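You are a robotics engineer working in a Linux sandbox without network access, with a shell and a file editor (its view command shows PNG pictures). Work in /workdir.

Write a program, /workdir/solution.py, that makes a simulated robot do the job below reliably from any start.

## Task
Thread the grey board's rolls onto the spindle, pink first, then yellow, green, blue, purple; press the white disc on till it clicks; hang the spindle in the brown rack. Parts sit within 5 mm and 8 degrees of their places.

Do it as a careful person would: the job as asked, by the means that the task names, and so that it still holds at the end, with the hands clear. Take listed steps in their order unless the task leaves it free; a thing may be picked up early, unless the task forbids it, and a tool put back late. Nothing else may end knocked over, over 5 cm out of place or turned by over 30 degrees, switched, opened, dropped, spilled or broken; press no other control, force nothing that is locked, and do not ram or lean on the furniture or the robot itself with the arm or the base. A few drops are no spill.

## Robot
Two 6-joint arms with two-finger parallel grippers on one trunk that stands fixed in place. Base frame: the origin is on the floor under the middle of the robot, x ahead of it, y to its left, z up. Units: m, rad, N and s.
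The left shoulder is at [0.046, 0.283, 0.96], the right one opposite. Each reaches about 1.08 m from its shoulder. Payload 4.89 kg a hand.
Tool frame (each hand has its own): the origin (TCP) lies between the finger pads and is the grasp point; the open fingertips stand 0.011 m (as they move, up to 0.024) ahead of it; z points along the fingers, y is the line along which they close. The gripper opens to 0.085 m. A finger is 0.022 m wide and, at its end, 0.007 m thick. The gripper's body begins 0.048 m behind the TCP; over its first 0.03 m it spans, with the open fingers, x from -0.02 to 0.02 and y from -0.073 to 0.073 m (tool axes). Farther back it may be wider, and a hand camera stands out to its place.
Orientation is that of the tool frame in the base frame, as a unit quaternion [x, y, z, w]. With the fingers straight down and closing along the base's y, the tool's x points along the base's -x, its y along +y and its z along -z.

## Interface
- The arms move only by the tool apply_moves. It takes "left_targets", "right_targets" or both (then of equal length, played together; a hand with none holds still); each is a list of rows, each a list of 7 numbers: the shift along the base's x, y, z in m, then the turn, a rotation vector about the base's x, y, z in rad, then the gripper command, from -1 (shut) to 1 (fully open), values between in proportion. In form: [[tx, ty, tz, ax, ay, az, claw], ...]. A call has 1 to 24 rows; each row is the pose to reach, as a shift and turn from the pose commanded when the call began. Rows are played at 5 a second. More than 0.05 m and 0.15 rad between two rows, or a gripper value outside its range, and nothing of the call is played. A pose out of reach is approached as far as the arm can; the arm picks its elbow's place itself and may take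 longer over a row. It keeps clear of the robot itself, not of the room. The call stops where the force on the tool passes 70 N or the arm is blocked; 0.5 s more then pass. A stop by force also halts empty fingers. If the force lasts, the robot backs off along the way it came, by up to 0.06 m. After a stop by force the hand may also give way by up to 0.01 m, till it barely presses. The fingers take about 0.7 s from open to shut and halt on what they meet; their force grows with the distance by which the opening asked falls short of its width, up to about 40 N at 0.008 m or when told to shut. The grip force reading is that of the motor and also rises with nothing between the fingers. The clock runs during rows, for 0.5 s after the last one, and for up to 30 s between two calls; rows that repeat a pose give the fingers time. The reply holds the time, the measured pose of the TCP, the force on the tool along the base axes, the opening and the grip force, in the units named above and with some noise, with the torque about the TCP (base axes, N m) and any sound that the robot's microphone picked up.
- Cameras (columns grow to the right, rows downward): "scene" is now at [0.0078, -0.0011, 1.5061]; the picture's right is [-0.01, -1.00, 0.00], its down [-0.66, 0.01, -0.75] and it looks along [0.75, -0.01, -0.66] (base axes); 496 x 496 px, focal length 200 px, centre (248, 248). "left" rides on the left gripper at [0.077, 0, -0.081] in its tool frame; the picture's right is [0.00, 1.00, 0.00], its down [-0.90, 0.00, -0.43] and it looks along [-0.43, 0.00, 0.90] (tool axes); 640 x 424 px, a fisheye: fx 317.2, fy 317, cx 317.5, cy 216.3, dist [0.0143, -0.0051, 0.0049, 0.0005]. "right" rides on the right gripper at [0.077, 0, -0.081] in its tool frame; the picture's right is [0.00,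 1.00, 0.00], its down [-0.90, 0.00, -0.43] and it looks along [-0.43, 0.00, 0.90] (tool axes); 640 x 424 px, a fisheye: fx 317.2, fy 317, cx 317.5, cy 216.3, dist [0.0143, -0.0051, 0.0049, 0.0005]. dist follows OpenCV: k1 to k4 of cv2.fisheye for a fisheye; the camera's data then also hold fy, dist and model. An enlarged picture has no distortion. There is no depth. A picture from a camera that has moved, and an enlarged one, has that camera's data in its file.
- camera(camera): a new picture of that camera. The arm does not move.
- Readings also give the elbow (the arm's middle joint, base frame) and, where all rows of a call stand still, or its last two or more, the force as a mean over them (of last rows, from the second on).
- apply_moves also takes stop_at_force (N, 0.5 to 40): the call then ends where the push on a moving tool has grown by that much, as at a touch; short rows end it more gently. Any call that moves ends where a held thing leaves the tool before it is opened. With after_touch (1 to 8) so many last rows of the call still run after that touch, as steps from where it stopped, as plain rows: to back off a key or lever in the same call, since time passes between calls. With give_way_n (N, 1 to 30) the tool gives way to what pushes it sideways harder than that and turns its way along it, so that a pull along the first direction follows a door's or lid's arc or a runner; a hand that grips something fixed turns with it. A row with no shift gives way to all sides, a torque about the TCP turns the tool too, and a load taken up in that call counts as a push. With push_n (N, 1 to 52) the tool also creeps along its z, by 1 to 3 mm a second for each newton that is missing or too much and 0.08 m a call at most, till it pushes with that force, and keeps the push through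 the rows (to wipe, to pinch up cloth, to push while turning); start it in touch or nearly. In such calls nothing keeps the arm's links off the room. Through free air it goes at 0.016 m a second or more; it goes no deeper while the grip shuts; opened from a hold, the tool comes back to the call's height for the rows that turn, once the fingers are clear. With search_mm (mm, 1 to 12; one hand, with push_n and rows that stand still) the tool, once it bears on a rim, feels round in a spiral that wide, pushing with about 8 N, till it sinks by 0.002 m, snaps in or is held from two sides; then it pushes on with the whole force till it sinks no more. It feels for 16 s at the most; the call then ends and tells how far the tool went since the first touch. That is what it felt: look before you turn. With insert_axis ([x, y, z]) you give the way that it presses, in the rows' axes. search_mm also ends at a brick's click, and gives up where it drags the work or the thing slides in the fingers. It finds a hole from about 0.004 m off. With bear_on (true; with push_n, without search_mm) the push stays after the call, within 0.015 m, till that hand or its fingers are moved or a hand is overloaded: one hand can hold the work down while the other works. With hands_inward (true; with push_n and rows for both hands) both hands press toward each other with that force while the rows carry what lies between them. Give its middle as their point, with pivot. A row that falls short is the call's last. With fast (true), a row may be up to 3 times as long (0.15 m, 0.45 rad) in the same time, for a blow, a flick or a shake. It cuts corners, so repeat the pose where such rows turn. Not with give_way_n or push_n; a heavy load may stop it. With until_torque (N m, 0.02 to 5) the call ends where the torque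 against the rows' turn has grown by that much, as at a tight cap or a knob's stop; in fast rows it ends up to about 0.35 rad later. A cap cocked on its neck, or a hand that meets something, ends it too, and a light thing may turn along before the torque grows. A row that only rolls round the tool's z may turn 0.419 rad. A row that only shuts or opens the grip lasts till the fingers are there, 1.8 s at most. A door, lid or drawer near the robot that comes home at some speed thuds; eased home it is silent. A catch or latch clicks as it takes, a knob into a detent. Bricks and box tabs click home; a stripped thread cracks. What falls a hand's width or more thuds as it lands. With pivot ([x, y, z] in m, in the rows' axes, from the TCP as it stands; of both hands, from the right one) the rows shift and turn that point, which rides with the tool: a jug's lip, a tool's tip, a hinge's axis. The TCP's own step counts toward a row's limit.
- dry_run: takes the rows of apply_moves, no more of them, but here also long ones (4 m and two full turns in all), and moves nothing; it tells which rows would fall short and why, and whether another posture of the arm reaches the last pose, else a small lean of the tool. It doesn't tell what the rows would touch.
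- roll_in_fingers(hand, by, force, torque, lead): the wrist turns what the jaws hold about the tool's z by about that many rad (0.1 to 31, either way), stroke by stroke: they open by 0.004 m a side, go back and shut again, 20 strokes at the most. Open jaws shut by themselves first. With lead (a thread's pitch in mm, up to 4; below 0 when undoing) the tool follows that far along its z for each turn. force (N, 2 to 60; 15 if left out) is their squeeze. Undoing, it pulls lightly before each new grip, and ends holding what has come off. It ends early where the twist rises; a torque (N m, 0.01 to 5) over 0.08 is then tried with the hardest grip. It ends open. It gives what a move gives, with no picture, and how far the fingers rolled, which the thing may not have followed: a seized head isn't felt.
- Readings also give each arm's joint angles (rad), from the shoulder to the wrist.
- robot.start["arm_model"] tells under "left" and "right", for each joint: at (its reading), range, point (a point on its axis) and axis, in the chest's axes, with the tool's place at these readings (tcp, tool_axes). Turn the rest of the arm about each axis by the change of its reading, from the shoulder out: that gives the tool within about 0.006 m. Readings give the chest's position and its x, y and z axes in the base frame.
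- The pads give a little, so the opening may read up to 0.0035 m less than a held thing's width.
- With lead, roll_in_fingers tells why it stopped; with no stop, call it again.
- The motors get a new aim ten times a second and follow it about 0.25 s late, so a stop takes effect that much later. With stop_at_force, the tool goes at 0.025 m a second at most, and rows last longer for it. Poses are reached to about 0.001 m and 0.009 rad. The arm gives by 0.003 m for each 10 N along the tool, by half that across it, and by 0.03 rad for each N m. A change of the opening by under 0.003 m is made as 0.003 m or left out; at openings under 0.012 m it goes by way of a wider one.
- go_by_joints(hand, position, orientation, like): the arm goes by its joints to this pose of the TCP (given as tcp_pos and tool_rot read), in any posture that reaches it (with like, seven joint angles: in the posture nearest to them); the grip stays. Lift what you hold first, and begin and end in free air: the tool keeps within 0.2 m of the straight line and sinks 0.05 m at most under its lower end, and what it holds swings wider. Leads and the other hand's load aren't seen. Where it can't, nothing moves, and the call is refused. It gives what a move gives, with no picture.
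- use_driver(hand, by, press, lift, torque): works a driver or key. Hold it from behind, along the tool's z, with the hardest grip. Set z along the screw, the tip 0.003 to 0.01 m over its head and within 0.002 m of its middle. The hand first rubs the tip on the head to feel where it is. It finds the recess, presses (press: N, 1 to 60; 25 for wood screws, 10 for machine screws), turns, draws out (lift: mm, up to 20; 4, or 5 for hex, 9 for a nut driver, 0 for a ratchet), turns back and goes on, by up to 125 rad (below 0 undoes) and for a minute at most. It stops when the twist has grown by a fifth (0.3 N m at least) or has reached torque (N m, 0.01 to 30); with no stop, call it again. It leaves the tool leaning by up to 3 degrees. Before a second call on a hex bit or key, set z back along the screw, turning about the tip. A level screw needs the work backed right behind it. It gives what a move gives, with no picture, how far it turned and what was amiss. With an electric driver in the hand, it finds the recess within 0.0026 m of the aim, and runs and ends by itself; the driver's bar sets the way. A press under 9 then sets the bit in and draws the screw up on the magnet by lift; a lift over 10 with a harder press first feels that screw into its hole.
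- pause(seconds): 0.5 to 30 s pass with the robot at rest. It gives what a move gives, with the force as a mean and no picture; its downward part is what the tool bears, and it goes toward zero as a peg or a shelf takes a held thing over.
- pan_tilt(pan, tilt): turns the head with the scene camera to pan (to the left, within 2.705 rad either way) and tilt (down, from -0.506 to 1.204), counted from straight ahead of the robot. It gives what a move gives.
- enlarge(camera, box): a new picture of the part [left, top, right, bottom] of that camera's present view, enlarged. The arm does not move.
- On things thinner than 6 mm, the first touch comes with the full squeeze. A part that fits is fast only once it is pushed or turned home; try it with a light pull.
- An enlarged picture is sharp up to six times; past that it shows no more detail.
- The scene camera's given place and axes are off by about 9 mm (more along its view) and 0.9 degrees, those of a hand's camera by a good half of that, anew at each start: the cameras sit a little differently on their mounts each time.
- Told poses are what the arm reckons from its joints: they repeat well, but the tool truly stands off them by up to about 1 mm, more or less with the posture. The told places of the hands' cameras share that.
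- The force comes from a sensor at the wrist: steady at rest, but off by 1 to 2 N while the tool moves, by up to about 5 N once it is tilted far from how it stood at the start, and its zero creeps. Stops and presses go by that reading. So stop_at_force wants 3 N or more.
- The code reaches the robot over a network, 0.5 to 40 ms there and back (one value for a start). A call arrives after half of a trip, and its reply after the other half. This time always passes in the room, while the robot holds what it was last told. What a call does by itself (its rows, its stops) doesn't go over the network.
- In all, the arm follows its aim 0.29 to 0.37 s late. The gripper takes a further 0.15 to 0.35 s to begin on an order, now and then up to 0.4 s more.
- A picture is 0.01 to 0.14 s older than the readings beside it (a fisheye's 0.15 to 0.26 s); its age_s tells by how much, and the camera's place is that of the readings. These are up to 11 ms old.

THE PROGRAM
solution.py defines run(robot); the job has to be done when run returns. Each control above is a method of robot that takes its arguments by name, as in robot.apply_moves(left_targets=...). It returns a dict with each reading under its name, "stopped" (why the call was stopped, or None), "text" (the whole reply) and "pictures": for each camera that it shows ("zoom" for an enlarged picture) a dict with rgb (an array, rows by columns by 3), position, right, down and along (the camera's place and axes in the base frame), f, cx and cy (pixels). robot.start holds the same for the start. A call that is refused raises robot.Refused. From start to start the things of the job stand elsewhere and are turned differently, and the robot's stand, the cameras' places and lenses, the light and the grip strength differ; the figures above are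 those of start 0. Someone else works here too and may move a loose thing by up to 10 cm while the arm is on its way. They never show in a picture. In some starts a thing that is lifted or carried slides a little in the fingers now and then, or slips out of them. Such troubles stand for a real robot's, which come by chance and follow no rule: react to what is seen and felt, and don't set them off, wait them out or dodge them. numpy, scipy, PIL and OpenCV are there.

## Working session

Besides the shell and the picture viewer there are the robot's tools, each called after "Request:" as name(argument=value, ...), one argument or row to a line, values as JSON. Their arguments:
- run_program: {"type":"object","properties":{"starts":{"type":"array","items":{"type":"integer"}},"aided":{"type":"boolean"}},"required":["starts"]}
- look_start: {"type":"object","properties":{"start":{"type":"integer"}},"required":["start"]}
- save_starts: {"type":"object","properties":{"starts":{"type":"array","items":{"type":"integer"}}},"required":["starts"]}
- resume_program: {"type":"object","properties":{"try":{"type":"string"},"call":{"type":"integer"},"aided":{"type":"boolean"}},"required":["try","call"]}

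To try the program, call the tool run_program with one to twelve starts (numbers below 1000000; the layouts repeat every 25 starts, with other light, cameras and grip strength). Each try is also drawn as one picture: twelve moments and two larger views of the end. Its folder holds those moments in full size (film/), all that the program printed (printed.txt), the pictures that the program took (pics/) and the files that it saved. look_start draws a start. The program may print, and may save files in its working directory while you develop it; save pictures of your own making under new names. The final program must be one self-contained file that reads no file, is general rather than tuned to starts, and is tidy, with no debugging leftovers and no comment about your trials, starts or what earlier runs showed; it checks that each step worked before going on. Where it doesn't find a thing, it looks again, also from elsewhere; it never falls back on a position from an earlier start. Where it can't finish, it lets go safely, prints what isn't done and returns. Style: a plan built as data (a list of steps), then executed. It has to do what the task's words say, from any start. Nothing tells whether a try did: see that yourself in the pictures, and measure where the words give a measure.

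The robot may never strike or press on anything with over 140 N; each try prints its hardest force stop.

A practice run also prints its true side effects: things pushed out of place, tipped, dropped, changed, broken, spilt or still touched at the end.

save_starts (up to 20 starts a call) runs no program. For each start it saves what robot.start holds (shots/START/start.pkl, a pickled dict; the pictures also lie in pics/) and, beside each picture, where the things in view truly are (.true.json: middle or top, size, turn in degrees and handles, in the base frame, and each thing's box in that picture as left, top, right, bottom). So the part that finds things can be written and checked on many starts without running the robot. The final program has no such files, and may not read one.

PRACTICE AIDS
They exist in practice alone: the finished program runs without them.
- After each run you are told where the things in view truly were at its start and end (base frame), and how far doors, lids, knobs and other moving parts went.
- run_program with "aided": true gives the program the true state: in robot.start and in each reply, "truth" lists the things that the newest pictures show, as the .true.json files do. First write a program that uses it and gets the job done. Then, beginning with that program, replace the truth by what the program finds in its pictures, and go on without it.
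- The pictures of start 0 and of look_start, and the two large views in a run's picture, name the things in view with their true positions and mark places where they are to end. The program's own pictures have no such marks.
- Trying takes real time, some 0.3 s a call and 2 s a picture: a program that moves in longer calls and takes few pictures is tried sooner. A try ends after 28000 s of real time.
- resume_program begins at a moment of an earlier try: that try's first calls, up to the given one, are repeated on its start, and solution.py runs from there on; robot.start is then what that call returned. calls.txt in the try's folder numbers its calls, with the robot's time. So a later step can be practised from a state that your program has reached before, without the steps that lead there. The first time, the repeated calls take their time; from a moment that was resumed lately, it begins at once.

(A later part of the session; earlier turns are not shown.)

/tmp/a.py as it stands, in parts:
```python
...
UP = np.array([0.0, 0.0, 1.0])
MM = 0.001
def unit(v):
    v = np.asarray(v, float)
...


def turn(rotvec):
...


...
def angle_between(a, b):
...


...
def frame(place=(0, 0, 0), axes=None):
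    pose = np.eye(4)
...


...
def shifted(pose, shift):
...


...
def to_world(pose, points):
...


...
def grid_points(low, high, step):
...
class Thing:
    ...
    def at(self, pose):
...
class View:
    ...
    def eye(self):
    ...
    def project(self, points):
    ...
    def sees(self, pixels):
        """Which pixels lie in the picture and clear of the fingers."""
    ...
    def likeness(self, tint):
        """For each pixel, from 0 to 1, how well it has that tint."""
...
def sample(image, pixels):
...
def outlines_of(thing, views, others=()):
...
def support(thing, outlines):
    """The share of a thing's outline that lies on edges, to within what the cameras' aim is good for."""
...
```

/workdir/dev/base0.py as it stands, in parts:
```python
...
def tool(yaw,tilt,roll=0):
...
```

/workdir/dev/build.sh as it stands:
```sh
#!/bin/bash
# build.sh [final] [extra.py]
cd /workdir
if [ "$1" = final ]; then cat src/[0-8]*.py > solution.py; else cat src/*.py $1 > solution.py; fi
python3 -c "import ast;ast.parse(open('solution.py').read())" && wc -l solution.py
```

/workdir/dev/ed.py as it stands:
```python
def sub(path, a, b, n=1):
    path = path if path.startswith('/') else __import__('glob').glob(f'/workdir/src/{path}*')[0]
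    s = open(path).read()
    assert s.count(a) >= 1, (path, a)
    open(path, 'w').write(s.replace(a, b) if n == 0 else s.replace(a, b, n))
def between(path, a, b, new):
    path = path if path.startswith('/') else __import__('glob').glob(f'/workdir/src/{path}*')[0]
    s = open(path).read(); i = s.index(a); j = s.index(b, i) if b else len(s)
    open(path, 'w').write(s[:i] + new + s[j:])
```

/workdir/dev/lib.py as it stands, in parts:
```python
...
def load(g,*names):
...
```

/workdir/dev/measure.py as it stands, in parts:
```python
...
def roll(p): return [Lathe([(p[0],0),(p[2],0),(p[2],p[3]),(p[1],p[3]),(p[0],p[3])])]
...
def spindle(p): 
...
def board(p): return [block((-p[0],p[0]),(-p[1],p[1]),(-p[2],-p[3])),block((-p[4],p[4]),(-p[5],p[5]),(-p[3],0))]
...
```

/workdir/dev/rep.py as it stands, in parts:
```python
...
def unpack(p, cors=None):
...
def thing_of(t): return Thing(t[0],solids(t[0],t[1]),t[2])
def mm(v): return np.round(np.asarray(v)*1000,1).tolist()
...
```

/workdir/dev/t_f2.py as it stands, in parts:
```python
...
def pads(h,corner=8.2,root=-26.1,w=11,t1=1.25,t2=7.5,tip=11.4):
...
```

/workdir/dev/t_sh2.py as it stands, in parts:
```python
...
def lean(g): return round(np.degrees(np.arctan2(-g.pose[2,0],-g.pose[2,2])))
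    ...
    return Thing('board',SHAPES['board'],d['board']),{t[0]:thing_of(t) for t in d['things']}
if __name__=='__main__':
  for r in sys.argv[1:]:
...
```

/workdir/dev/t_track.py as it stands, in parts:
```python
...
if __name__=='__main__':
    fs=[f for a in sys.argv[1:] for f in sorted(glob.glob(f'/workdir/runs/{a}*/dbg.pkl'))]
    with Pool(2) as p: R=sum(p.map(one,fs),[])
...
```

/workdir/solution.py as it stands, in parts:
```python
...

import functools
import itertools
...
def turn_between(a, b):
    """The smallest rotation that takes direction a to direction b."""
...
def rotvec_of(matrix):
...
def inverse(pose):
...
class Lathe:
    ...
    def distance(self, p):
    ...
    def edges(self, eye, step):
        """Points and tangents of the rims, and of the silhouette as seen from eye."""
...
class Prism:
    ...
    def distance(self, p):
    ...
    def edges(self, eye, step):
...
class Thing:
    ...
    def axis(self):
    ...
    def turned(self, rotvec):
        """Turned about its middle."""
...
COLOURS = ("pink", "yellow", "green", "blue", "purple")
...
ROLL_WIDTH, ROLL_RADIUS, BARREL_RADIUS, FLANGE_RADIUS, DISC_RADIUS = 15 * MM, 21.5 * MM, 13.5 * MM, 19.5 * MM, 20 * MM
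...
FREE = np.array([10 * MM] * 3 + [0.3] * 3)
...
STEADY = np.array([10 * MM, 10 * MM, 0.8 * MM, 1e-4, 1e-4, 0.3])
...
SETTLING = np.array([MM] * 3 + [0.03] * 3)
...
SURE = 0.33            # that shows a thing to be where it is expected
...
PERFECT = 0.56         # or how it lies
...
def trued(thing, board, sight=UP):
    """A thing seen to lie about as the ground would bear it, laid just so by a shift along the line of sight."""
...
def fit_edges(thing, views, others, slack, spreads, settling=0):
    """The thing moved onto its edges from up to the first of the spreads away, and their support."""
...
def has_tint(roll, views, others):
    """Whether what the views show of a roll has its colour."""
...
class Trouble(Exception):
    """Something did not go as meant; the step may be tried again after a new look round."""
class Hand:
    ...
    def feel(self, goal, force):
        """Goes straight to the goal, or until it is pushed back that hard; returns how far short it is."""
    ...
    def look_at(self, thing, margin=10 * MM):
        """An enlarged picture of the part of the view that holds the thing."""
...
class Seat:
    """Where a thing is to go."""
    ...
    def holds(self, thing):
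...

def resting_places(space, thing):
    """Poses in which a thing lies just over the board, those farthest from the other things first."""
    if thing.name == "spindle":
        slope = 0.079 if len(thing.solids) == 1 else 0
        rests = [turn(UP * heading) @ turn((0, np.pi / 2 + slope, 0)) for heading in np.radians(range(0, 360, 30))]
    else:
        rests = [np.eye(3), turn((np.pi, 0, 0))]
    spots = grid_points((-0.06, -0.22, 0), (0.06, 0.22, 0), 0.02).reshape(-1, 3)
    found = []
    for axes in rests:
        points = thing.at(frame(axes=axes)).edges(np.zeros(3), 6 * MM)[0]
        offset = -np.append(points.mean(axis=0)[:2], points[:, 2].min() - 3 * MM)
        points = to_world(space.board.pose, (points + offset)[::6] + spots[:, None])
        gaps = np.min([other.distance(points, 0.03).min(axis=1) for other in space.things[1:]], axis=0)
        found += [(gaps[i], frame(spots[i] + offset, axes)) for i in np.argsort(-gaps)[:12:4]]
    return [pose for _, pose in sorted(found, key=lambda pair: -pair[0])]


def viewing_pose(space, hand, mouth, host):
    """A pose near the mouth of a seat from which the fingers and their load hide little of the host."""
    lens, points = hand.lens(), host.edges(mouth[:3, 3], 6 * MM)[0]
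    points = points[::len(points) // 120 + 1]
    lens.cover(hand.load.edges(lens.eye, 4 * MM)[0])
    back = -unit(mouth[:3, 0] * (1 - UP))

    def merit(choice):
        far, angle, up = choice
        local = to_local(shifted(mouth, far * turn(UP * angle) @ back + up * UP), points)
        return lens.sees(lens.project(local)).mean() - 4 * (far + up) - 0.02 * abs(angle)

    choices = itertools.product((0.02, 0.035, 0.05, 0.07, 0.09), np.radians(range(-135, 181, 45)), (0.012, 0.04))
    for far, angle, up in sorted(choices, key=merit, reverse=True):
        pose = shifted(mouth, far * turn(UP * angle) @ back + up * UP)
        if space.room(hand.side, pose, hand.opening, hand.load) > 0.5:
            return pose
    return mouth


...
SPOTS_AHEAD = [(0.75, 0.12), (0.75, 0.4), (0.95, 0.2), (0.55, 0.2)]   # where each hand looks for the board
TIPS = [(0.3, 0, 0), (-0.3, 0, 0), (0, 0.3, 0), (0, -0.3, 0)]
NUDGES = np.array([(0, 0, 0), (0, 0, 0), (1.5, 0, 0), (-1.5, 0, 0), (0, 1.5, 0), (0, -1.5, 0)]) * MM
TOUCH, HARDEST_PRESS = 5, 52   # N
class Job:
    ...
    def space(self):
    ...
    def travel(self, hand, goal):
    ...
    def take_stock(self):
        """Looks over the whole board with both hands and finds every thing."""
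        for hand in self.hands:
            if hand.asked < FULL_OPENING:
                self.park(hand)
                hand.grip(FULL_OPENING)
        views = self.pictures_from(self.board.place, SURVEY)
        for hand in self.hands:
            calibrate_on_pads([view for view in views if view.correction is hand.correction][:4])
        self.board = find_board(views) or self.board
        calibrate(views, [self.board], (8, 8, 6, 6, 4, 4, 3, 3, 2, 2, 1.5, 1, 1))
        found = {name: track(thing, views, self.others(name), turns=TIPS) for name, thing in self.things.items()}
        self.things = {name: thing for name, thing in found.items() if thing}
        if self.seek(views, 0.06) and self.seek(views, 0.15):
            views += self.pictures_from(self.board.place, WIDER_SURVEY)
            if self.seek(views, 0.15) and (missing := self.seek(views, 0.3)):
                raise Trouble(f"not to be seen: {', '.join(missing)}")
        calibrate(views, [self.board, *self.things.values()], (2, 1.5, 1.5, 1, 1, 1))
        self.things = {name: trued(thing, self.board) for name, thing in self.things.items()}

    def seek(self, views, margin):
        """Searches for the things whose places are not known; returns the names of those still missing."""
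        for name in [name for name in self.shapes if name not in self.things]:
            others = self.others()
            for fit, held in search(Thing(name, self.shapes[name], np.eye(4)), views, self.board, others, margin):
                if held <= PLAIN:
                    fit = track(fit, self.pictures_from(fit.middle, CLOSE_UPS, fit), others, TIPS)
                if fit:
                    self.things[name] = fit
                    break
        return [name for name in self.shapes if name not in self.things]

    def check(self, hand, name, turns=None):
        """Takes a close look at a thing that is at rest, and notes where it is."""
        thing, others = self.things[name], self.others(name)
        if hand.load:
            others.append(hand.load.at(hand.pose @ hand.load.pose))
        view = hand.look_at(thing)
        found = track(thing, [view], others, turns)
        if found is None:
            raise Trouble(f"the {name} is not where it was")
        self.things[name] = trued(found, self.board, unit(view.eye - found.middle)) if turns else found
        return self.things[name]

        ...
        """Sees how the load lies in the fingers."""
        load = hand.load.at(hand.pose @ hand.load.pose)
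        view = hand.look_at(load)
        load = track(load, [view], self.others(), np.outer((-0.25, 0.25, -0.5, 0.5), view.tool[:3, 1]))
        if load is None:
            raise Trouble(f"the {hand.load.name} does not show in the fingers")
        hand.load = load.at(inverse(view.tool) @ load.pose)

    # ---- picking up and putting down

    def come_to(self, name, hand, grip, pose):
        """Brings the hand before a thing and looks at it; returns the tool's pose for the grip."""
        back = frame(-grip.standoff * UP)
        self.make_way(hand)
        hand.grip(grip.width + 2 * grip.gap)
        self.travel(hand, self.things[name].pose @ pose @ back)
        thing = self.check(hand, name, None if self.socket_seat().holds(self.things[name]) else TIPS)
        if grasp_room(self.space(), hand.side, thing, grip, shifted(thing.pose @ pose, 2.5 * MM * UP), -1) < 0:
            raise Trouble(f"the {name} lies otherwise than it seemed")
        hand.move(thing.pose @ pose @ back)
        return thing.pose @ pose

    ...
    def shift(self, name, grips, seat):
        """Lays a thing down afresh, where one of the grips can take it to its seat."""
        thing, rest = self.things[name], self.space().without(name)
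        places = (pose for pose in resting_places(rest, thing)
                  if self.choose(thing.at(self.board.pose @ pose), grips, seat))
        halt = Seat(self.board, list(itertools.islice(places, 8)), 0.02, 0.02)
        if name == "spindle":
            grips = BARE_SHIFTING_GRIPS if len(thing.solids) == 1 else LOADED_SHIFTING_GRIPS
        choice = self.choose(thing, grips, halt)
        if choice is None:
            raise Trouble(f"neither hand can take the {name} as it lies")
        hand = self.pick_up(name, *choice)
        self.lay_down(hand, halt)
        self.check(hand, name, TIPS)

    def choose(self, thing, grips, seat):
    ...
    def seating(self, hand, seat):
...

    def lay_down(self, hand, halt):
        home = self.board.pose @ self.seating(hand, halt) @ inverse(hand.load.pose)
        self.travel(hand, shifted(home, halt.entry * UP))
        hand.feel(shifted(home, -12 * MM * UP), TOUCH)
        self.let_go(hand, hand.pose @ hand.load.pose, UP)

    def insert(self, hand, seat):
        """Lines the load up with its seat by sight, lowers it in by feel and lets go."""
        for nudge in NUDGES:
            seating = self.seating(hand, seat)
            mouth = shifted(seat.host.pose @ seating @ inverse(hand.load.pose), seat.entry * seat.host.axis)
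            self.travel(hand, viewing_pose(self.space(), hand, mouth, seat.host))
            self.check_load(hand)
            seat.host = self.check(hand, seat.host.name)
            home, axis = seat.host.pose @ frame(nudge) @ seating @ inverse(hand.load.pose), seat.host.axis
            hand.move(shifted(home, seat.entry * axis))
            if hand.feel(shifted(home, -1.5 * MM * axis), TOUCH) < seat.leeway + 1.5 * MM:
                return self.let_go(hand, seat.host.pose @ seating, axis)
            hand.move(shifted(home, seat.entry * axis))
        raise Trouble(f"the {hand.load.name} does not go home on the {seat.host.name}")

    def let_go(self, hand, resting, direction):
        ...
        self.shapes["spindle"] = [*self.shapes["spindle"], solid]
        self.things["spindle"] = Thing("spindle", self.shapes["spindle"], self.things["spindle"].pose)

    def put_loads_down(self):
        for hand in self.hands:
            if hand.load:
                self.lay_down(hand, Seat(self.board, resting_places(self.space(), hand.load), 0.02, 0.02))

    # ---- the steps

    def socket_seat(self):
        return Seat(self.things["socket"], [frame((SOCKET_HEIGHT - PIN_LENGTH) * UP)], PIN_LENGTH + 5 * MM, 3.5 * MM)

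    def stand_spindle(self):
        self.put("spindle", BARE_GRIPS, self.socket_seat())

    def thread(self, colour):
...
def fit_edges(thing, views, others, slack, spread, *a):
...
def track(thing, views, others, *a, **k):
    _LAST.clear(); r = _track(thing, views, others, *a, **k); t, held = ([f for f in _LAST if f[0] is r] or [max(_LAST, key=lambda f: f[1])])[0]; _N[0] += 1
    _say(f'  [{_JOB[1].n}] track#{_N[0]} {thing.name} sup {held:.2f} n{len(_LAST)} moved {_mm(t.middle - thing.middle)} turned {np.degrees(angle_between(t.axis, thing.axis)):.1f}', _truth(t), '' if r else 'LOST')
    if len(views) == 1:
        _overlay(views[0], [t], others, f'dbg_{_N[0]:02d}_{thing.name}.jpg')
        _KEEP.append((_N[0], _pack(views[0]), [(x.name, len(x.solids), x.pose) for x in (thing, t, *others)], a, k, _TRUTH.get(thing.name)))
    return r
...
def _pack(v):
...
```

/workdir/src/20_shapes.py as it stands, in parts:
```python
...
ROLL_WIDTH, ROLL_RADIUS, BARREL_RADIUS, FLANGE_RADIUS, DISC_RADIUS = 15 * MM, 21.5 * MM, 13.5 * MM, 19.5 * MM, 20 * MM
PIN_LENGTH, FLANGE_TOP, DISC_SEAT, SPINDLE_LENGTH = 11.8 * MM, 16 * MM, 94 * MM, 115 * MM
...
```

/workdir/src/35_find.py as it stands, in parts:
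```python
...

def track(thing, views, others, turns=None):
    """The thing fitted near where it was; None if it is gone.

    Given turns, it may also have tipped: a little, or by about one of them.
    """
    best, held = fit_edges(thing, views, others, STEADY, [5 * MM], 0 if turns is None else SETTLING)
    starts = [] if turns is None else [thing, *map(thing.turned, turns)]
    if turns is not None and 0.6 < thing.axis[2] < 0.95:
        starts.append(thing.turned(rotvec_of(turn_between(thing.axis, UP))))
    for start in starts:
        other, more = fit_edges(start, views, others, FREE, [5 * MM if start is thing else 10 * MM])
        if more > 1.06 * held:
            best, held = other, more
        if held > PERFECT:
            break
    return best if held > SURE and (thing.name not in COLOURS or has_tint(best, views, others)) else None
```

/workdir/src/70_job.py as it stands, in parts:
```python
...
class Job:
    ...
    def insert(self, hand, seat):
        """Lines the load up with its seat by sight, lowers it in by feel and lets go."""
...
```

View /tmp/m.jpg

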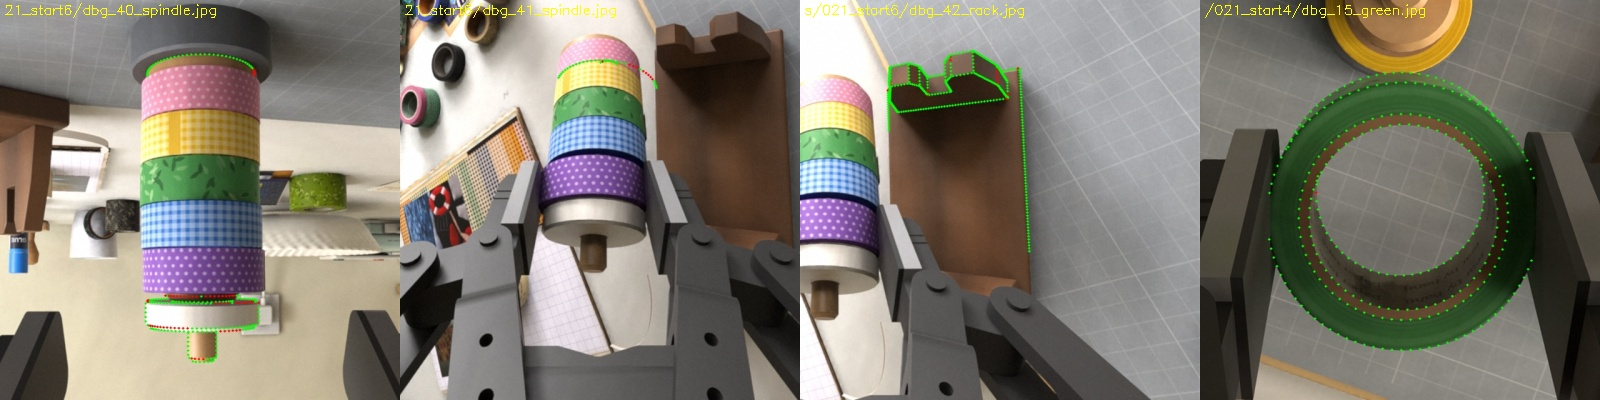

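```bash
cd /workdir; export OMP_NUM_THREADS=1 OPENBLAS_NUM_THREADS=1; python3 - <<'E'
import sys; sys.path.insert(0,'dev')
from ed import *
sub('35','def track(thing','''def slid(spindle, view):
    """The spindle where its tints show best after a slide and a swing between the pads."""
    closing, pivot = view.tool[:3, 1], view.tool[:3, 3]
    facing = unit(np.cross(closing, spindle.axis))
    facing *= np.sign(facing @ (view.eye - spindle.place))
    across = np.linspace(-0.95, 0.95, 11)[:, None, None]
    bands = {}
    for solid in [solid for solid in spindle.solids if solid.loose] or spindle.solids:
        low, high = solid.bounds[:, 2] if solid.loose else (FLANGE_TOP, DISC_SEAT)
        wall = (ROLL_RADIUS if solid.loose else BARREL_RADIUS) * (across * closing + np.sqrt(1 - across ** 2) * facing)
        points = spindle.place + wall + np.arange(low + 1.5 * MM, high, 3 * MM)[:, None] * spindle.axis
        bands[solid.tint] = points.reshape(-1, 3), view.likeness(solid.tint)
    slides = grid_points((-0.016, 0, -0.046), (0.016, 0, 0.046), 2 * MM).reshape(-1, 3)
    slides = slides @ np.array([facing, closing, spindle.axis])
    best, found = -np.inf, spindle
    for angle in np.arange(-0.8, 0.81, 0.05):
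        swung, scores = frame(pivot, turn(angle * closing)) @ frame(-pivot), 0
        for points, image in bands.values():
            rays = to_world(swung, points + slides[:, None]) - view.eye
            pixels = view.project(view.eye + rays)
            areas = np.maximum(-rays @ swung[:3, :3] @ facing, 0) / np.linalg.norm(rays, axis=-1) ** 3
            scores += np.sum(areas * view.sees(pixels) * (sample(image, pixels) - 0.4), axis=1)
        if scores.max() > best:
            best, found = scores.max(), spindle.at(swung @ shifted(spindle.pose, slides[scores.argmax()]))
    return found


def track(thing''')
E
cd dev; cat > t_slid.py <<'E'
from rep import *
from multiprocessing import Pool
import time
def one(f):
    D=pickle.load(open(f,'rb')); out=[]
    for n,p,ths,a,k,tr in D['tracks']:
        if tr is None or ths[0][0]!='spindle' or not a or a[0] is None or np.shape(a[0])!=(4,3) or not isinstance(a[0],np.ndarray): continue
        T=[thing_of(t) for t in ths]; v=unpack(p); t0=time.time()
        g=slid(T[0],v); t1=time.time()-t0; r=track(g,[v],T[2:],np.outer((-.12,.12),v.tool[:3,1])); c=tr[1]['centre']
        d=lambda t: t and (np.round(mm(t.middle-c)).astype(int).tolist(), round(np.degrees(angle_between(t.axis,UP))))
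        out.append(f"{f.split('/')[-2]} {n} {len(g.solids)} true {tr[1]['tilt']} prior {d(T[0])} old {d(T[1])} slid {d(g)} new {d(r)} {r and support(r,outlines_of(r,[v],T[2:])):.2} {t1:.1f}s".replace(', ',',') if r else f"{f} {n} LOST slid {d(g)}")
    return out
if __name__=='__main__':
    fs=[f for a in sys.argv[1:] for f in sorted(glob.glob(f'/workdir/runs/{a}*/dbg.pkl'))]
    with Pool(2) as p: print('\n'.join(sum(p.map(one,fs),[])))
E
python3 t_slid.py 021 015
```

```text
/workdir/runs/021_start0/dbg.pkl 4 LOST slid ([11, -5, 24], 17)
021_start0 43 7 true 90 prior ([0,4,0],90) old ([0,1,0],91) slid ([1,5,-1],85) new ([0,1,0],91) 0.56 1.1s
021_start14 4 1 true 0 prior ([-1,0,0],0) old ([0,0,-1],0) slid ([7,10,5],46) new ([0,0,-1],0) 0.51 1.1s
021_start14 6 1 true 0 prior ([0,-1,0],0) old ([0,-1,0],0) slid ([4,6,10],29) new ([0,-1,0],0) 0.54 1.1s
021_start14 47 7 true 90 prior ([2,3,2],90) old ([0,0,0],91) slid ([2,4,2],85) new ([0,1,0],91) 0.57 1.1s
021_start20 5 1 true 0 prior ([0,1,-2],0) old ([0,0,-1],0) slid ([12,5,-4],43) new ([0,0,-1],0) 0.52 1.0s
021_start20 34 7 true 89 prior ([-2,2,2],90) old ([-1,0,0],91) slid ([-2,3,2],84) new ([-1,0,0],91) 0.47 1.1s
021_start4 3 1 true 1 prior ([-1,0,-1],0) old ([-1,0,-1],1) slid ([-5,0,16],20) new ([0,0,2],1) 0.47 1.1s
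021_start4 41 7 true 90 prior ([-4,1,0],90) old ([-1,1,-1],90) slid ([-5,2,-1],84) new ([-1,1,-1],90) 0.52 1.1s
021_start5 2 1 true 0 prior ([-1,0,0],0) old ([0,0,-1],0) slid ([0,0,41],12) new ([-10,3,32],17) 0.32 1.0s
021_start5 31 7 true 90 prior ([0,4,0],90) old ([0,2,0],90) slid ([-1,6,1],84) new ([0,1,0],89) 0.47 1.1s
021_start6 3 1 true 0 prior ([0,0,0],0) old ([0,0,-1],0) slid ([-5,2,14],20) new ([0,0,-1],0) 0.53 1.1s
021_start6 41 7 true 64 prior ([0,24,21],90) old ([-5,31,34],68) slid ([0,1,5],68) new ([1,0,0],65) 0.53 1.1s
015_start14 23 1 true 0 prior ([-1,-2,0],0) old ([0,-1,-1],0) slid ([8,9,-3],40) new ([0,-1,-1],0) 0.51 1.0s
015_start14 67 7 true 90 prior ([3,3,0],90) old ([1,0,0],91) slid ([3,4,2],85) new ([1,1,0],92) 0.57 1.1s
/workdir/runs/015_start16/dbg.pkl 4 LOST slid ([13, 5, -30], 46)
015_start16 33 7 true 90 prior ([0,3,1],90) old ([0,0,0],90) slid ([-2,1,5],92) new ([0,0,0],90) 0.64 1.1s
/workdir/runs/015_start2/dbg.pkl 4 LOST slid ([7, -12, 18], 20)
/workdir/runs/015_start2/dbg.pkl 6 LOST slid ([8, -12, 18], 23)
015_start2 35 7 true 90 prior ([4,-1,0],90) old ([1,0,-1],91) slid ([4,-1,1],84) new ([1,0,-1],91) 0.46 1.1s
015_start20 5 1 true 0 prior ([-1,0,0],0) old ([-1,0,-1],1) slid ([-2,2,10],43) new ([-1,0,-1],1) 0.44 1.0s
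015_start20 39 7 true 90 prior ([-2,2,1],90) old ([-1,0,-1],91) slid ([-3,3,2],84) new ([-1,0,0],92) 0.46 1.1s
015_start28 2 1 true 0 prior ([1,0,2],0) old ([1,-1,0],1) slid ([11,-5,-2],46) new ([1,-1,0],1) 0.53 1.0s
015_start28 31 7 true 90 prior ([-1,-3,2],90) old ([0,-1,1],90) slid ([-2,-2,3],90) new ([0,-1,1],90) 0.59 1.0s
```

```bash
cd /workdir; export OMP_NUM_THREADS=1 OPENBLAS_NUM_THREADS=1; python3 - <<'E'
import sys; sys.path.insert(0,'dev')
from ed import *
between('35','def slid(','','''def slid(spindle, view):
    """The loaded spindle where its rolls' colours show best, after a slide and a swing between the pads."""
    closing, pivot = view.tool[:3, 1], view.tool[:3, 3]
    facing = unit(np.cross(closing, spindle.axis))
    facing *= np.sign(facing @ (view.eye - spindle.place))
    across, heights = grid_points((-0.95, 1.5 * MM / 0.1), (0.95, ROLL_WIDTH / 0.1), 0.19).reshape(-1, 2).T
    across = np.linspace(-0.95, 0.95, 11)[:, None, None]
    band = ROLL_RADIUS * (across * closing + np.sqrt(1 - across ** 2) * facing) + spindle.place
    band = (band + np.linspace(0.1, 0.9, 5)[:, None] * ROLL_WIDTH * spindle.axis).reshape(-1, 3)
    rolls = [(band + roll.bounds[0, 2] * spindle.axis, view.likeness(roll.tint)) for roll in spindle.solids if roll.loose]
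    slides = grid_points((-0.016, 0, -0.046), (0.016, 0, 0.046), 2 * MM).reshape(-1, 3)
    slides = slides @ np.array([facing, closing, spindle.axis])
    best, found = -np.inf, spindle
    for angle in np.arange(-0.8, 0.81, 0.05):
        swung, scores = frame(pivot, turn(angle * closing)) @ frame(-pivot), 0
        for points, image in rolls:
            rays = to_world(swung, points + slides[:, None]) - view.eye
            pixels = view.project(view.eye + rays)
            areas = np.maximum(-rays @ swung[:3, :3] @ facing, 0) / np.linalg.norm(rays, axis=-1) ** 3
            scores += np.sum(areas * view.sees(pixels) * (sample(image, pixels) - 0.4), axis=1)
        if scores.max() > best:
            best, found = scores.max(), spindle.at(swung @ shifted(spindle.pose, slides[scores.argmax()]))
    return found


def tipped(thing):
    """Other ways in which a thing at rest may lean."""
    turns = [(0.3, 0, 0), (-0.3, 0, 0), (0, 0.3, 0), (0, -0.3, 0)]
    if 0.6 < thing.axis[2] < 0.95:
        turns.insert(0, rotvec_of(turn_between(thing.axis, UP)))
    return [thing.turned(rotvec) for rotvec in turns]


def track(thing, views, others, alternatives=()):
    """The thing fitted near where it was; None if it is gone. Given alternatives, its lean is in doubt too."""
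    best, held = fit_edges(thing, views, others, STEADY, [5 * MM], SETTLING if alternatives else 0)
    for start in [thing, *alternatives] if alternatives else []:
        other, more = fit_edges(start, views, others, FREE, [5 * MM if start is thing else 10 * MM])
        if more > 1.06 * held:
            best, held = other, more
        if held > PERFECT:
            break
    return best if held > SURE and (thing.name not in COLOURS or has_tint(best, views, others)) else None


def track_load(load, view, others):
    """A thing in the fingers, which may have swung or sunk between the pads; None if it does not show."""
    closing = view.tool[:3, 1]
    if len(load.solids) > 1:
        load = slid(load, view)
        return track(load, [view], others, [load.turned(angle * closing) for angle in (-0.12, 0.12)])
    swung = [load.turned(angle * closing) for angle in (-0.25, 0.25, -0.5, 0.5)]
    sunk = [load.at(shifted(load.pose, -depth * UP)) for depth in (0.014, 0.03)]
    return track(load, [view], others, swung + sunk)


''')
sub('35','''    across, heights = grid_points((-0.95, 1.5 * MM / 0.1), (0.95, ROLL_WIDTH / 0.1), 0.19).reshape(-1, 2).T
''','')
sub('70','TIPS = [(0.3, 0, 0), (-0.3, 0, 0), (0, 0.3, 0), (0, -0.3, 0)]\n','')
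sub('70','NUDGES = np.array([(0, 0, 0), (0, 0, 0), (1.5, 0, 0), (-1.5, 0, 0), (0, 1.5, 0), (0, -1.5, 0)]) * MM','NUDGES = np.array([(0, 0, 0)] * 4 + [(1.5, 0, 0), (-1.5, 0, 0), (0, 1.5, 0), (0, -1.5, 0)]) * MM')
sub('70','self.others(name), turns=TIPS)','self.others(name), tipped(thing))')
sub('70','CLOSE_UPS, fit), others, TIPS)','CLOSE_UPS, fit), others, tipped(fit))')
between('70','    def check(self','    # ---- picking','''    def check(self, hand, name, seated=True):
        """Takes a close look at a thing that is at rest, and notes where it is."""
        thing, others = self.things[name], self.others(name)
        if hand.load:
            others.append(hand.load.at(hand.pose @ hand.load.pose))
        view = hand.look_at(thing)
        found = track(thing, [view], others, [] if seated else tipped(thing))
        if found is None:
            raise Trouble(f"the {name} is not where it was")
        self.things[name] = found if seated else trued(found, self.board, unit(view.eye - found.middle))
        return self.things[name]

    def check_load(self, hand):
        """Sees how the load lies in the fingers; returns whether that is about as it was thought to."""
        before = hand.load
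        load = before.at(hand.pose @ before.pose)
        view = hand.look_at(load, 0.25 * np.ptp(load.bounds, axis=0).max())
        load = track_load(load, view, self.others())
        if load is None:
            raise Trouble(f"the {before.name} does not show in the fingers")
        hand.load = load.at(inverse(view.tool) @ load.pose)
        return np.linalg.norm(hand.load.middle - before.middle) < 7 * MM and hand.load.axis @ before.axis > 0.99

''')
sub('70','self.check(hand, name, None if self.socket_seat().holds(self.things[name]) else TIPS)','self.check(hand, name, seated=self.socket_seat().holds(self.things[name]))')
sub('70','''        halt = Seat(self.board, list(itertools.islice(places, 8)), 0.02, 0.02)''','''        halt = self.halt(itertools.islice(places, 8))''')
sub('70','''        self.lay_down(hand, halt)
        self.check(hand, name, TIPS)
''','''        self.check_load(hand)
        self.lay_down(hand, halt)
        self.check(hand, name, seated=False)

    def halt(self, places):
        return Seat(self.board, list(places), 0.04, 0.04)
''')
between('70','    def lay_down','    def insert','''    def lay_down(self, hand, halt):
        home = self.board.pose @ self.seating(hand, halt) @ inverse(hand.load.pose)
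        self.travel(hand, shifted(home, halt.entry * UP))
        self.lower(hand)

    def lower(self, hand):
        """Lowers the load till it rests on something, and lets go."""
        hand.feel(shifted(hand.aim, (self.board.place - hand.aim[:3, 3]) * UP), TOUCH)
        self.let_go(hand, hand.pose @ hand.load.pose, UP)

''')
sub('70','''            self.check_load(hand)
            seat.host =''','''            if not self.check_load(hand):
                continue
            seat.host =''')
between('70','    def put_loads_down','    # ---- the steps','''    def put_loads_down(self):
        for hand in self.hands:
            if hand.load:
                with contextlib.suppress(Trouble):
                    self.lay_down(hand, self.halt(resting_places(self.space(), hand.load, (0, 0.35, -0.35, 0.7, -0.7))))
            if hand.load:
                self.lower(hand)

''')
sub('00','import functools','import contextlib\nimport functools')
between('60','def resting_places','def viewing_pose','''def resting_places(space, thing, slopes=(0,)):
    """Poses in which a thing lies just over the board: for each slope, the farthest from other things first."""
    if thing.name == "spindle":
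        lying = turn((0, np.pi / 2 + 0.079 * (len(thing.solids) == 1), 0))
        rests = [(heading, lying) for heading in range(0, 360, 30)]
    else:
        rests = [(heading, turn((flip, 0, 0))) for heading in range(0, 360, 90) for flip in (0, np.pi)]
    spots = grid_points((-0.06, -0.22, 0), (0.06, 0.22, 0), 0.02).reshape(-1, 3)
    found = []
    for slope, (heading, lying) in itertools.product(slopes, rests):
        axes = turn(UP * np.radians(heading)) @ turn((0, slope, 0)) @ lying
        points = thing.at(frame(axes=axes)).edges(np.zeros(3), 6 * MM)[0]
        offset = -np.append(points.mean(axis=0)[:2], points[:, 2].min() - 3 * MM)
        points = to_world(space.board.pose, (points + offset)[::6] + spots[:, None])
        gaps = np.min([other.distance(points, 0.03).min(axis=1) for other in space.things[1:]], axis=0)
        found += [(abs(slope) - gaps[i], frame(spots[i] + offset, axes)) for i in np.argsort(-gaps)[:12:4]]
    return [pose for _, pose in sorted(found, key=lambda pair: pair[0])]


''')
sub('90','''_KEEP.append((_N[0], _pack(views[0]), [(x.name, len(x.solids), x.pose) for x in (thing, t, *others)], a, k, _TRUTH.get(thing.name)))''','''_KEEP.append((_N[0], _pack(views[0]), [(x.name, len(x.solids), x.pose) for x in (thing, t, *others)], [x.pose for x in (a[0] if a else [])], {}, _TRUTH.get(thing.name)))''')
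E
dev/build.sh; grep -n TIPS solution.py
```

```text
1693 solution.py
```

```bash
cd /workdir; python3 - <<'E'
import sys; sys.path.insert(0,'dev')
from ed import *
sub('60','rests = [(heading, turn((flip, 0, 0))) for heading in range(0, 360, 90) for flip in (0, np.pi)]','rests = [(0, np.eye(3)), (0, turn((np.pi, 0, 0)))]')
E
dev/build.sh
```

```text
1693 solution.py
```

Request:
run_program(
  starts=[6,8,9,11,12,15],
  aided=true,
)

```text
start 6: the program ran to its end; ended at 553 s after 225 calls; force stops 0; side effects: none; picture: runs/022_start6/film.png
truly, at the start (base frame, m): walnut tape rack middle [0.864, -0.175, 0.791], turned 65.0 degrees; wooden spindle middle [0.738, -0.102, 0.816], turned 50.0 degrees; pink washi roll middle [0.632, 0.061, 0.764], turned 13.0 degrees; yellow washi roll middle [0.723, -0.204, 0.766], turned 175.0 degrees; green washi roll middle [0.853, -0.046, 0.766], turned -18.0 degrees; blue washi roll middle [0.627, -0.403, 0.766], turned -20.0 degrees; purple washi roll middle [0.824, 0.143, 0.766], turned 167.0 degrees; end disc middle [0.641, -0.233, 0.763], turned 76.0 degrees; grey craft board middle [0.753, -0.133, 0.761], turned -91.0 degrees; pen cap middle [0.899, 0.19, 0.756], turned -88.0 degrees; black journal pen middle [0.897, 0.244, 0.755], turned -88.0 degrees
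truly, at the end (base frame, m): walnut tape rack middle [0.864, -0.175, 0.791], turned 65.0 degrees; wooden spindle middle [0.865, -0.175, 0.805], turned 155.0 degrees; pink washi roll middle [0.851, -0.206, 0.804], turned -25.0 degrees; yellow washi roll middle [0.857, -0.192, 0.804], turned -25.0 degrees; green washi roll middle [0.864, -0.177, 0.804], turned 155.0 degrees; blue washi roll middle [0.87, -0.163, 0.804], turned 155.0 degrees; purple washi roll middle [0.877, -0.149, 0.804], turned 155.0 degrees; end disc middle [0.882, -0.138, 0.805], turned 155.0 degrees
truly, parts that move: bead page marker turns from -100 (shut) to 100 (open) degrees: 0.4 at the start, 0.4 to 0.4 on the way, 0.4 at the end; bead page marker turns from -100 (shut) to 100 (open) degrees: 0.4 at the start, 0.4 to 0.4 on the way, 0.4 at the end; bead page marker turns from -100 (shut) to 100 (open) degrees: 0.4 at the start, 0.4 to 0.4 on the way, 0.4 at the end; squared page turns from 0 (shut) to 180 (open) degrees: 180 at the start, 180 to 180 on the way, 180 at the end; journal front cover turns from 0 (shut) to 180 (open) degrees: 180 at the start, 180 to 180 on the way, 180 at the end
done

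start 8: the program ran to its end; ended at 1017 s after 358 calls; force stops 0; side effects: none; picture: runs/022_start8/film.png
truly, at the start (base frame, m): walnut tape rack middle [0.845, -0.115, 0.791], turned -90.0 degrees; wooden spindle middle [0.846, 0.203, 0.816], turned -97.0 degrees; pink washi roll middle [0.675, 0.044, 0.764], turned -65.0 degrees; yellow washi roll middle [0.896, -0.286, 0.766], turned 65.0 degrees; green washi roll middle [0.761, 0.085, 0.766], turned -118.0 degrees; blue washi roll middle [0.675, -0.172, 0.764], turned 156.0 degrees; purple washi roll middle [0.738, -0.07, 0.766], turned -95.0 degrees; end disc middle [0.927, -0.045, 0.76], turned 116.0 degrees
truly, at the end (base frame, m): walnut tape rack middle [0.845, -0.115, 0.791], turned -90.0 degrees; wooden spindle middle [0.82, 0.035, 0.818], turned -119.0 degrees; pink washi roll middle [0.819, 0.035, 0.784], turned 143.0 degrees; yellow washi roll middle [0.842, -0.064, 0.831], turned -148.0 degrees; green washi roll middle [0.761, 0.085, 0.766], turned -118.0 degrees; blue washi roll middle [0.675, -0.172, 0.764], turned 156.0 degrees; purple washi roll middle [0.738, -0.07, 0.766], turned -95.0 degrees; end disc middle [0.927, -0.045, 0.76], turned 116.0 degrees
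truly, parts that move: bead page marker turns from -100 (shut) to 100 (open) degrees: 0.4 at the start, 0.4 to 0.4 on the way, 0.4 at the end; bead page marker turns from -100 (shut) to 100 (open) degrees: 0.4 at the start, 0.4 to 0.4 on the way, 0.4 at the end; bead page marker turns from -100 (shut) to 100 (open) degrees: 0.4 at the start, 0.4 to 0.4 on the way, 0.4 at the end; squared page turns from 0 (shut) to 180 (open) degrees: 180 at the start, 180 to 180 on the way, 180 at the end
thread the yellow roll: the yellow slipped out of the fingers
thread the yellow roll: neither hand can take the yellow as it lies
thread the yellow roll: not to be seen: yellow
thread the yellow roll: not to be seen: yellow
thread the yellow roll: not to be seen: yellow
thread the yellow roll: not to be seen: yellow
not done: thread the yellow roll; thread the green roll; thread the blue roll; thread the purple roll; set the white disc on; press the disc till it clicks; hang the spindle in the rack

start 9: the program ran to its end; ended at 860 s after 343 calls; force stops 0; side effects: none; picture: runs/022_start9/film.png
truly, at the start (base frame, m): walnut tape rack middle [0.897, -0.093, 0.791], turned 68.0 degrees; wooden spindle middle [0.769, 0.231, 0.816], turned 24.0 degrees; pink washi roll middle [0.683, 0.239, 0.766], turned 140.0 degrees; yellow washi roll middle [0.689, -0.214, 0.766], turned -124.0 degrees; green washi roll middle [0.915, 0.226, 0.766], turned 70.0 degrees; blue washi roll middle [0.702, -0.294, 0.766], turned -67.0 degrees; purple washi roll middle [0.766, -0.163, 0.766], turned -41.0 degrees; end disc middle [0.75, -0.007, 0.763], turned 144.0 degrees; pen cap middle [0.949, 0.29, 0.756], turned -88.0 degrees; black journal pen middle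 [0.947, 0.344, 0.755], turned -88.0 degrees; grey craft board middle [0.801, -0.009, 0.761], turned -91.0 degrees; meadow sticker photo middle [1.016, 0.373, 0.751], turned -90.0 degrees
truly, at the end (base frame, m): walnut tape rack middle [0.898, -0.092, 0.791], turned 70.0 degrees; wooden spindle middle [0.898, -0.093, 0.805], turned 160.0 degrees; pink washi roll middle [0.887, -0.124, 0.804], turned -18.0 degrees; yellow washi roll middle [0.892, -0.109, 0.804], turned 162.0 degrees; green washi roll middle [0.897, -0.095, 0.804], turned 162.0 degrees; blue washi roll middle [0.903, -0.081, 0.804], turned 162.0 degrees; purple washi roll middle [0.908, -0.065, 0.804], turned -20.0 degrees; end disc middle [0.912, -0.054, 0.805], turned -20.0 degrees
truly, parts that move: bead page marker turns from -100 (shut) to 100 (open) degrees: 0.4 at the start, 0.4 to 0.4 on the way, 0.4 at the end; bead page marker turns from -100 (shut) to 100 (open) degrees: 0.4 at the start, 0.4 to 0.4 on the way, 0.4 at the end; bead page marker turns from -100 (shut) to 100 (open) degrees: 0.4 at the start, 0.4 to 0.4 on the way, 0.4 at the end; squared page turns from 0 (shut) to 180 (open) degrees: 180 at the start, 180 to 180 on the way, 180 at the end; journal front cover turns from 0 (shut) to 180 (open) degrees: 180 at the start, 180 to 180 on the way, 180 at the end
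stand the spindle in the board's socket: the spindle slipped out of the fingers
thread the purple roll: the purple is not where it was
thread the purple roll: the purple slipped out of the fingers
done

start 11: the program ran to its end; ended at 514 s after 216 calls; force stops 0; side effects: none; picture: runs/022_start11/film.png
truly, at the start (base frame, m): walnut tape rack middle [0.859, 0.157, 0.791], turned -72.0 degrees; wooden spindle middle [0.757, -0.024, 0.816], turned -158.0 degrees; pink washi roll middle [0.793, 0.041, 0.766], turned -88.0 degrees; yellow washi roll middle [0.766, -0.242, 0.766], turned 144.0 degrees; green washi roll middle [0.625, 0.268, 0.765], turned -95.0 degrees; blue washi roll middle [0.701, -0.127, 0.766], turned -45.0 degrees; purple washi roll middle [0.62, -0.01, 0.764], turned 120.0 degrees; end disc middle [0.763, 0.148, 0.763], turned -30.0 degrees; grey craft board middle [0.749, 0.028, 0.761], turned -90.0 degrees
truly, at the end (base frame, m): walnut tape rack middle [0.859, 0.157, 0.791], turned -72.0 degrees; wooden spindle middle [0.859, 0.156, 0.805], turned -162.0 degrees; pink washi roll middle [0.869, 0.124, 0.804], turned -162.0 degrees; yellow washi roll middle [0.865, 0.138, 0.804], turned 18.0 degrees; green washi roll middle [0.859, 0.155, 0.804], turned -162.0 degrees; blue washi roll middle [0.854, 0.17, 0.804], turned -162.0 degrees; purple washi roll middle [0.85, 0.184, 0.804], turned 18.0 degrees; end disc middle [0.846, 0.195, 0.805], turned 18.0 degrees
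truly, parts that move: bead page marker turns from -100 (shut) to 100 (open) degrees: 0.4 at the start, 0.4 to 0.4 on the way, 0.4 at the end; bead page marker turns from -100 (shut) to 100 (open) degrees: 0.4 at the start, 0.4 to 0.4 on the way, 0.4 at the end; bead page marker turns from -100 (shut) to 100 (open) degrees: 0.4 at the start, 0.4 to 0.4 on the way, 0.4 at the end; squared page turns from 0 (shut) to 180 (open) degrees: 180 at the start, 180 to 180 on the way, 180 at the end; journal front cover turns from 0 (shut) to 180 (open) degrees: 180 at the start, 180 to 180 on the way, 180 at the end
done

start 12: the program ran to its end; ended at 656 s after 266 calls; force stops 0; side effects: none; picture: runs/022_start12/film.png
truly, at the start (base frame, m): walnut tape rack middle [0.848, -0.147, 0.791], turned 47.0 degrees; wooden spindle middle [0.651, -0.051, 0.816], turned 0.0 degrees; pink washi roll middle [0.692, 0.209, 0.766], turned 114.0 degrees; yellow washi roll middle [0.865, -0.266, 0.766], turned -161.0 degrees; green washi roll middle [0.69, -0.199, 0.766], turned -171.0 degrees; blue washi roll middle [0.782, -0.263, 0.766], turned -18.0 degrees; purple washi roll middle [0.868, 0.141, 0.764], turned 81.0 degrees; end disc middle [0.851, 0.016, 0.763], turned 65.0 degrees; double-sided tape roll middle [0.938, -0.438, 0.754], turned 177.0 degrees; wide script tape roll middle [0.975, -0.351, 0.77], turned -121.0 degrees; grey craft board middle [0.744, -0.077, 0.761], turned -89.0 degrees; small kraft tape roll middle [1.01, -0.324, 0.756], turned -168.0 degrees; playground photo middle [1.011, -0.408, 0.751], its own corners [[0.949, -0.381, 0.751], [0.963, -0.456, 0.751], [1.073, -0.435, 0.751], [1.059, -0.36, 0.751]], 100%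 lying open; botanical book page middle [1.008, -0.428, 0.75], its own corners [[0.92, -0.391, 0.75], [0.955, -0.508, 0.75], [1.097, -0.466, 0.75], [1.062, -0.348, 0.75]], 100% lying open
truly, at the end (base frame, m): walnut tape rack middle [0.848, -0.147, 0.791], turned 47.0 degrees; wooden spindle middle [0.848, -0.147, 0.805], turned 137.0 degrees; pink washi roll middle [0.872, -0.123, 0.804], turned 137.0 degrees; yellow washi roll middle [0.861, -0.133, 0.804], turned 137.0 degrees; green washi roll middle [0.849, -0.146, 0.804], turned -44.0 degrees; blue washi roll middle [0.839, -0.157, 0.804], turned -43.0 degrees; purple washi roll middle [0.828, -0.168, 0.804], turned -43.0 degrees; end disc middle [0.82, -0.177, 0.805], turned -43.0 degrees
truly, parts that move: bead page marker turns from -100 (shut) to 100 (open) degrees: 0.4 at the start, 0.4 to 0.4 on the way, 0.4 at the end; bead page marker turns from -100 (shut) to 100 (open) degrees: 0.4 at the start, 0.4 to 0.4 on the way, 0.4 at the end; bead page marker turns from -100 (shut) to 100 (open) degrees: 0.4 at the start, 0.4 to 0.4 on the way, 0.4 at the end; squared page turns from 0 (shut) to 180 (open) degrees: 180 at the start, 180 to 180 on the way, 180 at the end; journal front cover turns from 0 (shut) to 180 (open) degrees: 180 at the start, 180 to 180 on the way, 180 at the end
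thread the pink roll: the pink slipped out of the fingers
done

start 15: the program ran to its end; ended at 515 s after 223 calls; force stops 0; side effects: none; picture: runs/022_start15/film.png
truly, at the start (base frame, m): walnut tape rack middle [0.869, -0.054, 0.791], turned -175.0 degrees; wooden spindle middle [0.851, 0.222, 0.816], turned -140.0 degrees; pink washi roll middle [0.912, 0.153, 0.766], turned 109.0 degrees; yellow washi roll middle [0.702, -0.313, 0.766], turned 175.0 degrees; green washi roll middle [0.907, 0.064, 0.766], turned -169.0 degrees; blue washi roll middle [0.817, -0.317, 0.766], turned -44.0 degrees; purple washi roll middle [0.778, 0.189, 0.766], turned -71.0 degrees; end disc middle [0.701, -0.04, 0.763], turned -126.0 degrees; grey craft board middle [0.799, -0.024, 0.761], turned -89.0 degrees
truly, at the end (base frame, m): walnut tape rack middle [0.869, -0.054, 0.791], turned -175.0 degrees; wooden spindle middle [0.87, -0.054, 0.805], turned -85.0 degrees; pink washi roll middle [0.903, -0.051, 0.804], turned -85.0 degrees; yellow washi roll middle [0.888, -0.053, 0.804], turned 95.0 degrees; green washi roll middle [0.871, -0.054, 0.804], turned 94.0 degrees; blue washi roll middle [0.856, -0.055, 0.804], turned 95.0 degrees; purple washi roll middle [0.841, -0.057, 0.804], turned 95.0 degrees; end disc middle [0.829, -0.058, 0.805], turned 95.0 degrees
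truly, parts that move: bead page marker turns from -100 (shut) to 100 (open) degrees: 0.4 at the start, 0.4 to 0.4 on the way, 0.4 at the end; bead page marker turns from -100 (shut) to 100 (open) degrees: 0.4 at the start, 0.4 to 0.4 on the way, 0.4 at the end; bead page marker turns from -100 (shut) to 100 (open) degrees: 0.4 at the start, 0.4 to 0.4 on the way, 0.4 at the end; squared page turns from 0 (shut) to 180 (open) degrees: 180 at the start, 180 to 180 on the way, 180 at the end; journal front cover turns from 0 (shut) to 180 (open) degrees: 180 at the start, 180 to 180 on the way, 180 at the end; checked page turns from 0 (shut) to 180 (open) degrees: -0 at the start, -0 to -0 on the way, -0 at the end
done
```

```bash
cd /workdir; python3 dev/sum.py '022_start*' | cut -c1-150
```

```text
# 022_start6 cpu 35 calls 225 [
  [142] track#19 blue sup 0.75 n2 moved [-2.5,0.4,4.2] turned 2.6 true@142 [-0.7,-0.5,-1.3] tilt 2.5/3 
# 022_start8 cpu 211 calls 358 
  [82] apply_moves stopped=stopped in row 22 (right hand): the held thing left the tool; the commanded pose is now the measured one {}
!! [82] TROUBLE the yellow slipped out of the fingers
  search yellow [0.26,0.26,0.25,0.25] at [856.0,-56.4,798.7] true@112 [14.0,7.6,-32.3] tilt 100.0/0
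  [123] track#17 yellow sup 0.33 n6 moved [4.4,4.9,10.4] turned 11.9 true@123 [18.4,12.6,-21.9] tilt 88.5/0 LOST
  [135] track#18 yellow sup 0.35 n6 moved [4.3,-0.8,0.6] turned 0.7 true@135 [14.5,3.9,-30.1] tilt 88.3/0 
!! [135] TROUBLE neither hand can take the yellow as it lies
  [162] track#26 yellow sup 0.26 n6 moved [-3.2,1.4,-0.6] turned 3.0 true@162 [10.6,4.9,-30.2] tilt 90.1/0 LOST
  search yellow [0.24,0.24,0.23,0.23] at [863.8,-65.2,797.4] true@162 [21.8,-1.2,-33.6] tilt 69.4/0
  [174] track#27 yellow sup 0.30 n6 moved [-10.5,5.9,12.2] turned 3.8 true@174 [11.2,4.7,-21.3] tilt 66.6/0 LOST
  search yellow [0.22,0.22,0.22,0.22] NONE
  search yellow [0.21,0.21,0.19,0.19] NONE
  search yellow [] NONE
!! [196] TROUBLE not to be seen: yellow
  search yellow [0.23,0.23,0.22,0.22] NONE
# 022_start9 cpu 88 calls 343 [
  [46] track#2 spindle sup 0.54 n8 moved [0.5,-0.5,-25.6] turned 1.0 true@46 [0.1,-0.2,-0.9] tilt 1.1/1 
  [48] apply_moves stopped=stopped in row 24 (left hand): the held thing left the tool; the commanded pose is now the measured one {}
!! [48] TROUBLE the spindle slipped out of the fingers
!! [183-184] SHIFT purple [68.0,-11.0,0.0] yaw 3.0 tilt 0
  [185] track#31 purple sup 0.06 n6 moved [12.5,6.4,6.3] turned 14.6 true@185 [-55.9,17.0,6.4] tilt 14.6/0 LOST
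!! [185] TROUBLE the purple is not where it was
!! [185-186] SHIFT purple [11.0,-2.0,0.0] yaw -1.0 tilt 0
  [214] track#33 purple sup 0.03 n6 moved [11.2,0.6,-11.2] turned 11.6 true@214 [-68.1,13.2,-11.2] tilt 11.6/0 LOST
  [225] apply_moves stopped=stopped in row 6 (right hand): the held thing left the tool; the commanded pose is now the measured one {}
!! [225] TROUBLE the purple slipped out of the fingers
!! [330-331] SHIFT rack [1.0,1.0,1.0] yaw 2.0 tilt 0
  [331] feel short 32.6 off [0.1,-0.4,32.6] F [3.0,-1.1,-0.4]
# 022_start11 cpu 28 calls 216 [
# 022_start12 cpu 61 calls 266 [
  [75] apply_moves stopped=stopped in row 24 (left hand): the held thing left the tool; the commanded pose is now the measured one {}
!! [75] TROUBLE the pink slipped out of the fingers
# 022_start15 cpu 32 calls 223 [
  [206] track#31 spindle sup 0.42 n1 moved [4.6,2.8,-1.6] turned 0.0 true@206 [5.0,2.4,0.7] tilt 0.0/0 
```

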